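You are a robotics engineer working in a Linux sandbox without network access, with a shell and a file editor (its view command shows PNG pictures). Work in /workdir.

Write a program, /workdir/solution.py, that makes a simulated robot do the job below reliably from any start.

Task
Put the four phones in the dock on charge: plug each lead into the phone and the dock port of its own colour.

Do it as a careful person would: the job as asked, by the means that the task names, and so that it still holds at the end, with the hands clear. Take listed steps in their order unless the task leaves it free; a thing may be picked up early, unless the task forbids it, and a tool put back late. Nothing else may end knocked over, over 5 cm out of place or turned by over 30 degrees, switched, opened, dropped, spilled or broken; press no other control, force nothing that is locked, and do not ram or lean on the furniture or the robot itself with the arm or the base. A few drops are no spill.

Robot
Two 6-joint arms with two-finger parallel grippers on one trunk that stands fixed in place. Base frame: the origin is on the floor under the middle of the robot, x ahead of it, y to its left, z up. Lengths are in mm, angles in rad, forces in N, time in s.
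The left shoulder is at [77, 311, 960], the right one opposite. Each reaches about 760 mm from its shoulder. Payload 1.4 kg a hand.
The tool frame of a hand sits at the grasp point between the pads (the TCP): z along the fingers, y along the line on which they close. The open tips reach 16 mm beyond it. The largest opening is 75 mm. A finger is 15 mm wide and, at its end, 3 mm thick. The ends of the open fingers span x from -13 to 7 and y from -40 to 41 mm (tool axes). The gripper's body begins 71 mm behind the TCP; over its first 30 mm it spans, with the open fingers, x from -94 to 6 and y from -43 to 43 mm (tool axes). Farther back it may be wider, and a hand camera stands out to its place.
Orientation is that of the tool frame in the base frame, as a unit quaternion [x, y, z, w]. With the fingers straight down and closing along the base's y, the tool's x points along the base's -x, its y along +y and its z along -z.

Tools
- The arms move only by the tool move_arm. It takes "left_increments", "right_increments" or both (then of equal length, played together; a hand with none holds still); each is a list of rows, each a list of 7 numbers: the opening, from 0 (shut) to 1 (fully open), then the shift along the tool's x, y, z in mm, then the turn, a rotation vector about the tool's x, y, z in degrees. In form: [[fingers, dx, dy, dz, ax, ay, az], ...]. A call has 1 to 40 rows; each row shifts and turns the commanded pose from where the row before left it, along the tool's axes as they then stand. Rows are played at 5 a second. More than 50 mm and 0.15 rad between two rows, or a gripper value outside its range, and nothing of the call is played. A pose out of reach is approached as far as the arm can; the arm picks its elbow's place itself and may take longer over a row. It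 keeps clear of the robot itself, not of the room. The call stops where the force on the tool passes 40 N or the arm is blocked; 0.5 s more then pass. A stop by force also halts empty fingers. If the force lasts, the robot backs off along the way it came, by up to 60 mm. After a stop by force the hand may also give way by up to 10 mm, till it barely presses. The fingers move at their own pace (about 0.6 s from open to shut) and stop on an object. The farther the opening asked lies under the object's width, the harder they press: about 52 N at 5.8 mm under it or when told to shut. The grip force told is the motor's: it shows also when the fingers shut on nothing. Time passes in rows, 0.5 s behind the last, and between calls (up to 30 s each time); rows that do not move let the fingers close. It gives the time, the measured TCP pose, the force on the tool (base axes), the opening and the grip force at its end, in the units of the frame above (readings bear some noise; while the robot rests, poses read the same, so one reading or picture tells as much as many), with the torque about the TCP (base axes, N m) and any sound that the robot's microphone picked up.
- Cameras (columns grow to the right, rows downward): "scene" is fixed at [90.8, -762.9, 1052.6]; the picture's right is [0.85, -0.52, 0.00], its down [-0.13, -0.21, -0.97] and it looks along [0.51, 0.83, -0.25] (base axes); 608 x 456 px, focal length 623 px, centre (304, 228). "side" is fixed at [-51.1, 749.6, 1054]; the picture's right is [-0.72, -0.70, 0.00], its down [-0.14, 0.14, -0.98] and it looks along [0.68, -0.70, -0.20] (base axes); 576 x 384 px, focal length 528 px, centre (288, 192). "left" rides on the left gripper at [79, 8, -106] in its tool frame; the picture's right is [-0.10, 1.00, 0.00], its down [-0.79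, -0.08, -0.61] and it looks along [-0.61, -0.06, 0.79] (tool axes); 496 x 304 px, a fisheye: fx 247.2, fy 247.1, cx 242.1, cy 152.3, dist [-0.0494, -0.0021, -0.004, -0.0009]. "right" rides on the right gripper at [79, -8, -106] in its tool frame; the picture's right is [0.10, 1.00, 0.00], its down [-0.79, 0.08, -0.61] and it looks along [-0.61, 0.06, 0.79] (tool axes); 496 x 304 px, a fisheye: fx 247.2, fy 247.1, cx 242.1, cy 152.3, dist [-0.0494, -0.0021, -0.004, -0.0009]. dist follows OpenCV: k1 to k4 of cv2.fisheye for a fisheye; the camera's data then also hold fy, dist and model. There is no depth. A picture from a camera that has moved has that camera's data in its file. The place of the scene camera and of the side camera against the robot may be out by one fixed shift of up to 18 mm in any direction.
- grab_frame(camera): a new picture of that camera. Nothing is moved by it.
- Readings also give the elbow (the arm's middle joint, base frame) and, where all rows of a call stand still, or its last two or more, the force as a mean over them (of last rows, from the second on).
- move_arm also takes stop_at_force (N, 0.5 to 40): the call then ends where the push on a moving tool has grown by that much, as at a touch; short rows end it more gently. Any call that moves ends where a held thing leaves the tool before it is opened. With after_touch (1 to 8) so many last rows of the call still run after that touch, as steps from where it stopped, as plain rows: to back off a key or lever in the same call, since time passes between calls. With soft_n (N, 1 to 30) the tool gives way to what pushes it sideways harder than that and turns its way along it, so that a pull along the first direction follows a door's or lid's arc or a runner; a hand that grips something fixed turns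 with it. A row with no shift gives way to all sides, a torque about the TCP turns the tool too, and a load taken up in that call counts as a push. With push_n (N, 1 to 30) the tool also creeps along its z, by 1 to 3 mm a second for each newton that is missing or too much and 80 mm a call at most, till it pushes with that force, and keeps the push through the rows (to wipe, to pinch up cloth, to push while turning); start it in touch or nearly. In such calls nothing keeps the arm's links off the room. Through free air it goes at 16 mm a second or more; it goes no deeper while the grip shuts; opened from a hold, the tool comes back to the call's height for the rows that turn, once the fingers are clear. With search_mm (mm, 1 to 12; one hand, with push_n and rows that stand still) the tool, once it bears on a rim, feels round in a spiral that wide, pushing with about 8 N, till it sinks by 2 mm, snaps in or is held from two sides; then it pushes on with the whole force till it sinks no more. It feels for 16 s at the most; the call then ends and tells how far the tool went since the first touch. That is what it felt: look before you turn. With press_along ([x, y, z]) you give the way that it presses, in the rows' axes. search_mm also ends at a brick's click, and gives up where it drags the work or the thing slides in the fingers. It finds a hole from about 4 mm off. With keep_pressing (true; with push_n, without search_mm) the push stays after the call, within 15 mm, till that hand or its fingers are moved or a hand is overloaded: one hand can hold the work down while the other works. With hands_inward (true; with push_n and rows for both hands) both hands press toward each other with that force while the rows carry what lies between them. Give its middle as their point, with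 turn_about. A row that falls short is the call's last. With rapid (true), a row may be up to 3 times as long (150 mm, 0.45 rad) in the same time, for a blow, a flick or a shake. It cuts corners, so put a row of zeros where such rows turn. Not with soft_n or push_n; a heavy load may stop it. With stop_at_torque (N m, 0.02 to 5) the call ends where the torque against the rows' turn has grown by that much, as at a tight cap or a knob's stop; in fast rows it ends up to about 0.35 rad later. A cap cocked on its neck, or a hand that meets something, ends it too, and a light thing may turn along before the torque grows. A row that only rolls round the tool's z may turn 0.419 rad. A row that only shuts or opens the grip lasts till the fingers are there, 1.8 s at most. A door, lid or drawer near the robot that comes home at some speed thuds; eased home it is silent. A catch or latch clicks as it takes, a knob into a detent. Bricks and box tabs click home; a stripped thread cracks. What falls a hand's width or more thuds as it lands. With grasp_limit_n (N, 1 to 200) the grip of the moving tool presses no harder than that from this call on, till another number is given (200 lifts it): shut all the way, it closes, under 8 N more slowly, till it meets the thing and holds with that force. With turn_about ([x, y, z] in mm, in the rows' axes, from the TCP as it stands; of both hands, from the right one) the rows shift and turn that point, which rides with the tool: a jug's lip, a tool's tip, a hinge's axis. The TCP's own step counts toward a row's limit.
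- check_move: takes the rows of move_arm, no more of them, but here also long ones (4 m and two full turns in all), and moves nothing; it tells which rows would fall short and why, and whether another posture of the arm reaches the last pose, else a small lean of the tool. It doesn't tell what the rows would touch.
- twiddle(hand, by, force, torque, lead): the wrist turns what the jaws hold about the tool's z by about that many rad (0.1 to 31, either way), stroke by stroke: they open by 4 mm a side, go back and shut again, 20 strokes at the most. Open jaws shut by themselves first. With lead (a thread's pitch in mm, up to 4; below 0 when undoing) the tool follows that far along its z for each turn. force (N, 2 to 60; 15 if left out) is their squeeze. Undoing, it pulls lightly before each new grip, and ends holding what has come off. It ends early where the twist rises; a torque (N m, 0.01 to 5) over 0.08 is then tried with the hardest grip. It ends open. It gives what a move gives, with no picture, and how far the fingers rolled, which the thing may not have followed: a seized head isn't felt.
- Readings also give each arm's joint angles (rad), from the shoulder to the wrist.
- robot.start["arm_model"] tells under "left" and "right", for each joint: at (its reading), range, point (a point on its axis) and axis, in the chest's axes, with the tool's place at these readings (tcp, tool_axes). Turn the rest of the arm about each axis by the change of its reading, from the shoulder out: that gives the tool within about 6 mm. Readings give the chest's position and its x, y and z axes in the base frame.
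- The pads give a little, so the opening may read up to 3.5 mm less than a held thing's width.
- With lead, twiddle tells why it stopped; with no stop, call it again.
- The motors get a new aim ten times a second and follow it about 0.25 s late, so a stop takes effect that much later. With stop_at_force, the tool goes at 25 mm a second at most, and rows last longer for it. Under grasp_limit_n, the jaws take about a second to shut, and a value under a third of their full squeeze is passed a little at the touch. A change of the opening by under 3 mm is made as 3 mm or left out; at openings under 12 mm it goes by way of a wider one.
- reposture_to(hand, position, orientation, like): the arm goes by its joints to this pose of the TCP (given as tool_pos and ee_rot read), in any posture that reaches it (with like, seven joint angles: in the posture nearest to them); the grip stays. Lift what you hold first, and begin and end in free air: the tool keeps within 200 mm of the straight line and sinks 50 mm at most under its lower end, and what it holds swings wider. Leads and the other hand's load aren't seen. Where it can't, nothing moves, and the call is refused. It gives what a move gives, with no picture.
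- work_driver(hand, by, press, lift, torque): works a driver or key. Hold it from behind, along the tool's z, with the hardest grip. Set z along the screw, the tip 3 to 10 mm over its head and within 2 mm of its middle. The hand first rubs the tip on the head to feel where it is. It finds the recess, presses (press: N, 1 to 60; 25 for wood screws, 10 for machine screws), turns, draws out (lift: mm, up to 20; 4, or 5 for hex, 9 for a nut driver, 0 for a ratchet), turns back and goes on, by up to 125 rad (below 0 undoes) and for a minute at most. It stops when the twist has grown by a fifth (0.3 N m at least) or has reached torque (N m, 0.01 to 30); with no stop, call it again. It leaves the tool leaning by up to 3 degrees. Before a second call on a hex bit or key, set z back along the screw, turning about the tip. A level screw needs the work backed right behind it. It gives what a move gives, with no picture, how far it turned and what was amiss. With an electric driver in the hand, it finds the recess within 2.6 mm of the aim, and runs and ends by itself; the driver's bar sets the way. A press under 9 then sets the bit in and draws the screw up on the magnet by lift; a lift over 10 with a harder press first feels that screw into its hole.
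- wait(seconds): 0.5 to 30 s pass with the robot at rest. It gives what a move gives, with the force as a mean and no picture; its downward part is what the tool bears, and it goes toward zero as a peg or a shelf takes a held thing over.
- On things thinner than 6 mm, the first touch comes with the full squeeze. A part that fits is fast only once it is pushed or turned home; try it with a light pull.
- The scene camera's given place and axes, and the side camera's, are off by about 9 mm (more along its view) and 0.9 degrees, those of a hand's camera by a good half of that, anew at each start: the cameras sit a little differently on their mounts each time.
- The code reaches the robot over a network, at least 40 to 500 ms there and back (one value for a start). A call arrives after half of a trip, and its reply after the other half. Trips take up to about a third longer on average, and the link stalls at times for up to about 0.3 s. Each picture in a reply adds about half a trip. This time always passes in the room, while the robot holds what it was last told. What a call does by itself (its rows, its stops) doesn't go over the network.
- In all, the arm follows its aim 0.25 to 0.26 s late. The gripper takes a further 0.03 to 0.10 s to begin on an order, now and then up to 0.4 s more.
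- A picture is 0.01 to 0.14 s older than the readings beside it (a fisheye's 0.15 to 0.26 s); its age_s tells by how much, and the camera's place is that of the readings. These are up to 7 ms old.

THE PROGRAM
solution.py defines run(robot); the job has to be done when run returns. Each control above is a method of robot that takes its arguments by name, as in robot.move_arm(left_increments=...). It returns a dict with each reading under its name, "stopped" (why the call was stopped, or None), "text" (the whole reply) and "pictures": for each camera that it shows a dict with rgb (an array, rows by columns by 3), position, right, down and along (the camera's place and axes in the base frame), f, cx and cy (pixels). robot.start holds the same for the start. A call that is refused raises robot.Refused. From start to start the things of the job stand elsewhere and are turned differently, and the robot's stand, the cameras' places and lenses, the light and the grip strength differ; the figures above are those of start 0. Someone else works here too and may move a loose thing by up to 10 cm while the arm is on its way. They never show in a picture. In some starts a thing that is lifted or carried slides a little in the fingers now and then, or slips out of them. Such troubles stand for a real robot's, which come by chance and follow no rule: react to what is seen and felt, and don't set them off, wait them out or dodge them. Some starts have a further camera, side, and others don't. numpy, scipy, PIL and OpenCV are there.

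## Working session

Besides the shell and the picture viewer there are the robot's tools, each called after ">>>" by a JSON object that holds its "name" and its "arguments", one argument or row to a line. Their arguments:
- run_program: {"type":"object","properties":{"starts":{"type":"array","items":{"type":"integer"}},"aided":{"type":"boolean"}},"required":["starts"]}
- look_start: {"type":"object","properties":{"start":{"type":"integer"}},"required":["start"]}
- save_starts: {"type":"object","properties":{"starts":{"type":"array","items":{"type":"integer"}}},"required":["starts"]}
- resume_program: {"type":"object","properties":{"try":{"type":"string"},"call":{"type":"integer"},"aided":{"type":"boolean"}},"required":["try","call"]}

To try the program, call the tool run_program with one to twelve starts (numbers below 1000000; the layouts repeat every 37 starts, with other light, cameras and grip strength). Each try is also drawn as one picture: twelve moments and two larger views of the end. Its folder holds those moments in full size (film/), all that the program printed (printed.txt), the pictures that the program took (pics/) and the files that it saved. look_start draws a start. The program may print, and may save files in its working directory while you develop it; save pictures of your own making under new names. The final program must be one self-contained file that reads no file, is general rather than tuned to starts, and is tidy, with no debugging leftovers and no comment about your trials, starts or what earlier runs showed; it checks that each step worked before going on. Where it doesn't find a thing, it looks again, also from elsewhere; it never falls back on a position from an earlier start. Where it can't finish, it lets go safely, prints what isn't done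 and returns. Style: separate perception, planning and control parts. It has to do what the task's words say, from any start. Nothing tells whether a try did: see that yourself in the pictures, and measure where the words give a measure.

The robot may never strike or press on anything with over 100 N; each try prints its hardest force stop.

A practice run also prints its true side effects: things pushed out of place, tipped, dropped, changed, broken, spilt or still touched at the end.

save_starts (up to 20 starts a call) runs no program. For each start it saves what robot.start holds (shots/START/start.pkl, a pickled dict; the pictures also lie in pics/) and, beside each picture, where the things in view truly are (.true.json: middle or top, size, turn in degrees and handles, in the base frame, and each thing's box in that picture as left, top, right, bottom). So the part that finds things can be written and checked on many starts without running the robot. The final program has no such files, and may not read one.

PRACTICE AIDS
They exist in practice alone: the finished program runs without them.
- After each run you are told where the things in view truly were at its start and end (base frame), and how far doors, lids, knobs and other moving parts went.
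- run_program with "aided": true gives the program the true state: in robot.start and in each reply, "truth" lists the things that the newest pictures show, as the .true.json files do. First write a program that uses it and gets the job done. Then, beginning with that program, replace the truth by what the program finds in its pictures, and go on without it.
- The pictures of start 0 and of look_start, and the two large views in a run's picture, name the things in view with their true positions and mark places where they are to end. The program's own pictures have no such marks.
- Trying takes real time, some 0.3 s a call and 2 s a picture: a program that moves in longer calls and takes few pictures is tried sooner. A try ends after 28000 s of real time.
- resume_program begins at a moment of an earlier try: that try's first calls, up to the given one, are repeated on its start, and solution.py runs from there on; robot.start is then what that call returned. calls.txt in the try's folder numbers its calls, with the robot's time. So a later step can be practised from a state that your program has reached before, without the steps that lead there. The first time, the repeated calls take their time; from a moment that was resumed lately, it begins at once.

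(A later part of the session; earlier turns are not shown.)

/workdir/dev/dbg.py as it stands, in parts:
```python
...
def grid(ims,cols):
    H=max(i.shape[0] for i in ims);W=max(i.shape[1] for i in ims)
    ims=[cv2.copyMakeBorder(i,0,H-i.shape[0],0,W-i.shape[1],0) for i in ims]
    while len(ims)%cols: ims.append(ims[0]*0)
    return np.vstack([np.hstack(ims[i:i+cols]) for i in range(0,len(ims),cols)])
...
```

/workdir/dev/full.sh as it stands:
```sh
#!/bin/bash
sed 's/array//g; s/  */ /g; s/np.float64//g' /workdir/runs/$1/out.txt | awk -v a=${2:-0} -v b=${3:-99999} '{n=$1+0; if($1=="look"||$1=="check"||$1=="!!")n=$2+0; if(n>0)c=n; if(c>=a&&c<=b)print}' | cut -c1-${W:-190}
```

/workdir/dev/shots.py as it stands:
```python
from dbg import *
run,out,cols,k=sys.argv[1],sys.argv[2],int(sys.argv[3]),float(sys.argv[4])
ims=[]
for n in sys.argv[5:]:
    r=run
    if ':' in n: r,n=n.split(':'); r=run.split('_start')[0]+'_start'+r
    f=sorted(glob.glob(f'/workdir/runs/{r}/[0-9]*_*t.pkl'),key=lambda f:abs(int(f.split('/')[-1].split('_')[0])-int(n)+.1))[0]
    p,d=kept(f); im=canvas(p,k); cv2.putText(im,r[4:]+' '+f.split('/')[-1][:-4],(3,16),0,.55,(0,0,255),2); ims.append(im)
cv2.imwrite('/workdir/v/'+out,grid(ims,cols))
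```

>>> {"name": "run_program", "arguments": {
  "starts": [15,59,51],
  "aided": true
}}

```text
start 15: the program ran to its end; ended at 90 s after 80 calls; force stops 0; side effects: none; picture: runs/047_start15/film.png
truly, at the start (base frame, mm): yellow lead middle [374.0, 391.0, 722.0]; wide yellow plug middle [443.0, 445.0, 724.0], turned -66.0 degrees; slim yellow plug middle [461.0, 407.0, 724.0], turned -66.0 degrees; purple lead middle [339.0, 300.0, 722.0]; wide purple plug middle [419.0, 336.0, 724.0], turned -80.0 degrees; slim purple plug middle [427.0, 295.0, 724.0], turned -80.0 degrees; green lead middle [479.0, -146.0, 722.0]; wide green plug middle [567.0, -138.0, 724.0], turned -99.0 degrees; slim green plug middle [561.0, -180.0, 724.0], turned -99.0 degrees; orange lead middle [358.0, -246.0, 722.0]; wide orange plug middle [443.0, -269.0, 724.0], turned -119.0 degrees; slim orange plug middle [422.0, -306.0, 724.0], turned -119.0 degrees; yellow phone middle [414.0, 170.0, 771.0], turned -90.0 degrees; purple phone middle [414.0, 88.0, 771.0], turned -90.0 degrees; orange phone middle [414.0, -75.0, 772.0], turned -90.0 degrees; green phone middle [414.0, 6.0, 772.0], turned -90.0 degrees
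truly, at the end (base frame, mm): yellow lead middle [374.0, 391.0, 722.0]; wide yellow plug middle [443.0, 445.0, 724.0], turned -66.0 degrees; slim yellow plug middle [461.0, 407.0, 724.0], turned -66.0 degrees; purple lead middle [339.0, 300.0, 722.0]; wide purple plug middle [419.0, 336.0, 724.0], turned -80.0 degrees; slim purple plug middle [427.0, 295.0, 724.0], turned -80.0 degrees; green lead middle [479.0, -139.0, 722.0]; wide green plug middle [561.0, -136.0, 724.0], turned -109.0 degrees; slim green plug middle [561.0, -180.0, 724.0], turned -99.0 degrees; orange lead middle [358.0, -246.0, 722.0]; wide orange plug middle [443.0, -269.0, 724.0], turned -119.0 degrees; slim orange plug middle [422.0, -306.0, 724.0], turned -119.0 degrees; yellow phone middle [412.0, 189.0, 771.0], turned -90.0 degrees; microfibre cloth middle [596.0, -277.0, 723.0], its own corners [[665.0, -344.0, 723.0], [661.0, -214.0, 725.0], [531.0, -213.0, 723.0], [535.0, -342.0, 723.0]], 100% lying open; orange phone middle [413.0, -55.0, 772.0], turned -90.0 degrees; curing lamp key middle [595.0, 340.0, 784.0], slid to -0.0 (shut 0.0, open 2.0)
truly, parts that move: curing lamp key slides from 0 (shut) to 2 (open) mm: -0 at the start, -0 to -0 on the way, -0 at the end

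start 59: the program ran to its end; ended at 93 s after 82 calls; force stops 0; side effects: none; picture: runs/047_start59/film.png
truly, at the start (base frame, mm): yellow lead middle [492.0, 324.0, 722.0]; wide yellow plug middle [576.0, 352.0, 724.0], turned -85.0 degrees; slim yellow plug middle [580.0, 310.0, 724.0], turned -85.0 degrees; purple lead middle [556.0, 178.0, 722.0]; wide purple plug middle [625.0, 232.0, 724.0], turned -66.0 degrees; slim purple plug middle [643.0, 194.0, 724.0], turned -66.0 degrees; green lead middle [466.0, -255.0, 722.0]; wide green plug middle [554.0, -257.0, 724.0], turned -105.0 degrees; slim green plug middle [543.0, -298.0, 724.0], turned -105.0 degrees; orange lead middle [530.0, -426.0, 722.0]; wide orange plug middle [606.0, -383.0, 724.0], turned -74.0 degrees; slim orange plug middle [618.0, -423.0, 724.0], turned -74.0 degrees
truly, at the end (base frame, mm): yellow lead middle [492.0, 324.0, 722.0]; wide yellow plug middle [576.0, 352.0, 724.0], turned -85.0 degrees; slim yellow plug middle [580.0, 310.0, 724.0], turned -85.0 degrees; purple lead middle [556.0, 178.0, 722.0]; wide purple plug middle [625.0, 232.0, 724.0], turned -66.0 degrees; slim purple plug middle [643.0, 194.0, 724.0], turned -66.0 degrees; green lead middle [465.0, -258.0, 722.0]; wide green plug middle [554.0, -258.0, 724.0], turned -102.0 degrees; slim green plug middle [543.0, -298.0, 724.0], turned -105.0 degrees; orange lead middle [530.0, -426.0, 722.0]; wide orange plug middle [606.0, -383.0, 724.0], turned -74.0 degrees; slim orange plug middle [618.0, -423.0, 724.0], turned -74.0 degrees; yellow phone middle [559.0, 69.0, 771.0], turned -93.0 degrees; orange phone middle [544.0, -176.0, 771.0], turned -93.0 degrees; curing lamp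 key middle [745.0, 240.0, 784.0], slid to -0.0 (shut 0.0, open 2.0); ultraviolet curing lamp middle [745.0, 280.0, 752.0], turned -90.0 degrees
truly, parts that move: curing lamp key slides from 0 (shut) to 2 (open) mm: -0 at the start, -0 to -0 on the way, -0 at the end

start 51: the program ran to its end; ended at 102 s after 84 calls; force stops 0; side effects: none; picture: runs/047_start51/film.png
truly, at the start (base frame, mm): yellow lead middle [356.0, 498.0, 722.0]; wide yellow plug middle [419.0, 560.0, 724.0], turned -59.0 degrees; slim yellow plug middle [440.0, 524.0, 724.0], turned -59.0 degrees; purple lead middle [415.0, 446.0, 722.0]; wide purple plug middle [499.0, 472.0, 724.0], turned -86.0 degrees; slim purple plug middle [502.0, 431.0, 724.0], turned -86.0 degrees; green lead middle [463.0, -69.0, 722.0]; wide green plug middle [545.0, -31.0, 724.0], turned -86.0 degrees; slim green plug middle [548.0, -73.0, 724.0], turned -86.0 degrees; orange lead middle [350.0, -202.0, 722.0]; wide orange plug middle [418.0, -146.0, 724.0], turned -64.0 degrees; slim orange plug middle [437.0, -183.0, 724.0], turned -64.0 degrees; yellow phone middle [427.0, 268.0, 771.0], turned -91.0 degrees; purple phone middle [425.0, 186.0, 771.0], turned -91.0 degrees; charging dock middle [427.0, 145.0, 748.0], turned -91.0 degrees; curing lamp key middle [595.0, 440.0, 784.0], slid to -0.0 (shut 0.0, open 2.0)
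truly, at the end (base frame, mm): yellow lead middle [356.0, 498.0, 722.0]; wide yellow plug middle [419.0, 560.0, 724.0], turned -59.0 degrees; slim yellow plug middle [440.0, 524.0, 724.0], turned -59.0 degrees; purple lead middle [415.0, 446.0, 722.0]; wide purple plug middle [499.0, 472.0, 724.0], turned -86.0 degrees; slim purple plug middle [502.0, 431.0, 724.0], turned -86.0 degrees; green lead middle [463.0, -69.0, 722.0]; wide green plug middle [545.0, -31.0, 724.0], turned -86.0 degrees; slim green plug middle [548.0, -73.0, 724.0], turned -86.0 degrees; orange lead middle [350.0, -202.0, 722.0]; wide orange plug middle [418.0, -146.0, 724.0], turned -64.0 degrees; slim orange plug middle [437.0, -183.0, 724.0], turned -64.0 degrees; microfibre cloth middle [596.0, -177.0, 723.0], its own corners [[665.0, -244.0, 723.0], [661.0, -114.0, 725.0], [531.0, -113.0, 723.0], [535.0, -242.0, 723.0]], 100% lying open; yellow phone middle [425.0, 286.0, 771.0], turned -91.0 degrees; orange phone middle [422.0, 40.0, 771.0], turned -91.0 degrees; curing lamp key middle [595.0, 440.0, 784.0], slid to -0.0 (shut 0.0, open 2.0)
truly, parts that move: curing lamp key slides from 0 (shut) to 2 (open) mm: -0 at the start, -0 to -0 on the way, -0 at the end
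```

```bash
cd /workdir/dev; for s in 15 59 51; do W=250 bash full.sh 047_start$s | sed "s/'//g; s/\.0//g" | grep -v "^[0-9]* \[" | grep "^{\|plugs\|Error\|Trouble"; done; python3 shots.py 047_start15 a.png 2 1.1 45 999 59:45 59:999 51:45 51:999
```

```text
 46 plugs green [(slim, ([ 229., -230., 4., -6.]), 0.76, 323)]
{green: ([479, -146, 722], None), wide: ([567, -138, 724], -99), slim: ([561, -180, 724], -99), yellow: ([414, 170, 771], -90), orange: ([414, -75, 772], -90), charging: ([417, 47, 749], -90)}
 79 plugs green [(slim, ([ 229., -250., 3., -6.]), 0.78, 319)]
{green: ([479, -139, 722], None), wide: ([561, -136, 724], -109), slim: ([561, -180, 724], -99), yellow: ([412, 189, 771], -90), orange: ([413, -55, 772], -90), charging: ([416, 67, 749], -90)
 46 plugs purple [(slim, ([155., 243., 4., 27.]), 0.83, 292), (wide, ([136., 279., 3., 26.]), 0.77, 275)]
{purple: ([556, 178, 722], None), wide: ([625, 232, 724], -66), slim: ([643, 194, 724], -66), orange: ([544, -160, 771], -94), yellow: ([561, 85, 772], -94), charging: ([556, -37, 749], -94)}
 81 plugs purple [(wide, ([135., 291., 4., 24.]), 0.71, 281), (slim, ([154., 255., 4., 26.]), 0.69, 298)]
{purple: ([556, 178, 722], None), wide: ([625, 232, 724], -66), slim: ([643, 194, 724], -66), orange: ([544, -176, 771], -93), yellow: ([559, 69, 771], -93), charging: ([555, -53, 748], -93)}
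 46 plugs green [(wide, ([ 209., -171., 4., 7.]), 0.8, 338), (slim, ([ 213., -213., 4., 5.]), 0.96, 327)]
{green: ([463, -69, 722], None), wide: ([545, -31, 724], -86), slim: ([548, -73, 724], -86), yellow: ([427, 268, 771], -91), charging: ([427, 145, 748], -91), orange: ([420, 22, 771], -91)}
 83 plugs green [(slim, ([ 210., -233., 4., 4.]), 0.88, 323), (wide, ([ 207., -192., 4., 3.]), 0.8, 334)]
{green: ([463, -69, 722], None), wide: ([545, -31, 724], -86), slim: ([548, -73, 724], -86), yellow: ([425, 286, 771], -91), charging: ([427, 164, 748], -91), orange: ([422, 40, 771], -91)}
```

View /workdir/v/a.png

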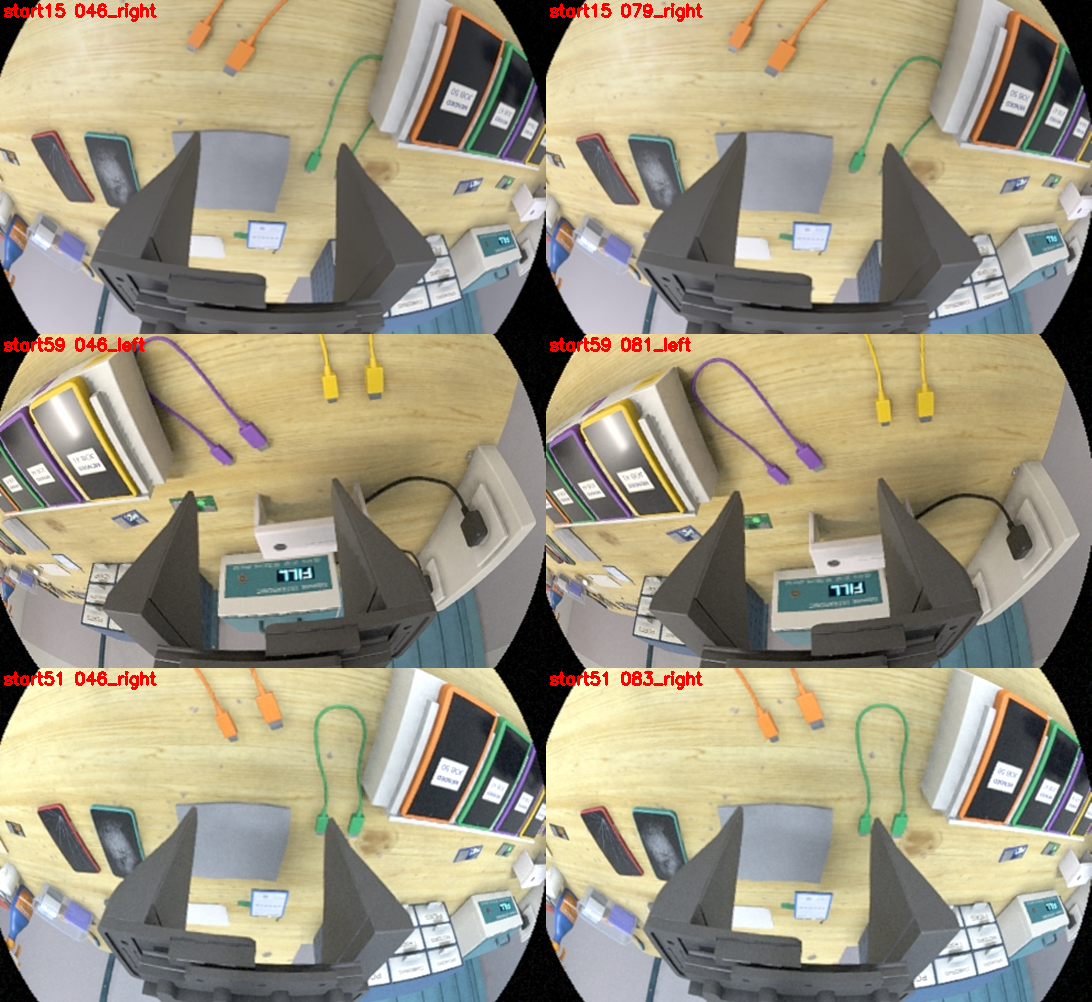

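```bash
cd /workdir/dev; python3 shots.py 041_start57 a.png 3 0.85 53 108 114; python3 - <<'E'
import cv2,glob,numpy as np,re
R='/workdir/runs/040_start51/'
print(sorted(glob.glob(R+'film/*'))[-5:])
calls=[l.split() for l in open(R+'calls.txt')]
grabs=[(int(c[0]),float(c[1])) for c in calls if c[-1]=='grab_frame']
fs=sorted(glob.glob(R+'pics/*.png'),key=lambda f:int(f.split('/')[-1].split('_')[0]))[4:]
print(len(grabs),len(fs))
fs=[f for f in fs if not f.split('/')[-1].startswith('000')]
for (n,t),f in list(zip(grabs,fs))[-62:]: print(n,round(t),f.split('/')[-1][:-4],end='; ')
E
```

```text
['/workdir/runs/040_start51/film/07_1891s.png', '/workdir/runs/040_start51/film/08_2448s.png', '/workdir/runs/040_start51/film/09_2857s.png', '/workdir/runs/040_start51/film/10_3337s.png', '/workdir/runs/040_start51/film/11_3701s.png']
361 361
5137 3324 5215_right; 5140 3333 5218_right; 5143 3337 5222_right; 5147 3341 5226_right; 5157 3352 5236_right; 5159 3354 5238_right; 5161 3356 5240_right; 5175 3379 5254_right; 5178 3382 5257_right; 5181 3389 5260_right; 5188 3398 5267_right; 5196 3411 5275_left; 5201 3418 5280_right; 5204 3421 5283_right; 5208 3424 5287_right; 5212 3428 5291_right; 5216 3432 5295_right; 5220 3435 5299_right; 5222 3437 5301_right; 5225 3439 5304_right; 5231 3446 5310_right; 5245 3468 5324_right; 5250 3477 5329_left; 5253 3480 5332_left; 5256 3483 5335_left; 5259 3486 5338_left; 5264 3494 5343_right; 5267 3497 5346_right; 5270 3501 5349_right; 5273 3508 5352_right; 5279 3514 5359_right; 5286 3532 5366_left; 5291 3539 5371_right; 5294 3544 5374_right; 5297 3548 5377_right; 5300 3552 5380_right; 5301 3552 5381_right; 5326 3594 5406_left; 5331 3602 5411_left; 5334 3608 5414_left; 5337 3612 5417_left; 5340 3615 5420_left; 5343 3618 5423_left; 5346 3622 5426_left; 5349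 3628 5429_left; 5352 3635 5432_left; 5355 3638 5435_left; 5358 3641 5438_left; 5361 3644 5441_left; 5364 3649 5444_left; 5367 3653 5447_left; 5370 3659 5450_left; 5373 3663 5453_left; 5376 3666 5456_left; 5379 3669 5459_left; 5382 3673 5462_left; 5385 3677 5465_left; 5388 3683 5468_left; 5391 3687 5471_left; 5394 3690 5474_left; 5397 3693 5477_left; 5400 3698 5480_left; 
```

View /workdir/v/a.png

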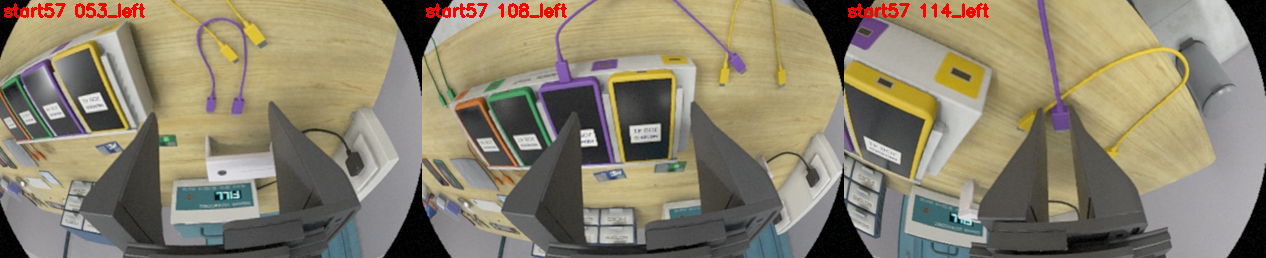

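```bash
cd /workdir/dev; cat > raw.py <<'E'
"""raw.py RUN out cols scale picnumbers...: sheet of the plain pictures of a run"""
import cv2,glob,sys
from dbg import grid,np
run,out,cols,k=sys.argv[1],sys.argv[2],int(sys.argv[3]),float(sys.argv[4])
fs=glob.glob(f'/workdir/runs/{run}/pics/*.png'); ims=[]
for n in sys.argv[5:]:
    f=min(fs,key=lambda f:abs(int(f.split('/')[-1].split('_')[0])-int(n)))
    im=cv2.resize((255*(cv2.imread(f)/255)**.7).astype(np.uint8),None,fx=k,fy=k,interpolation=cv2.INTER_CUBIC); cv2.putText(im,f.split('/')[-1][:-4],(3,16),0,.55,(0,0,255),2); ims.append(im)
cv2.imwrite('/workdir/v/'+out,grid(ims,cols))
E
python3 raw.py 040_start51 a.png 3 0.85 5215 5257 5267 5275 5280 5301 5310 5324 5346 5359 5371 5380
```

```text
(no output)
```

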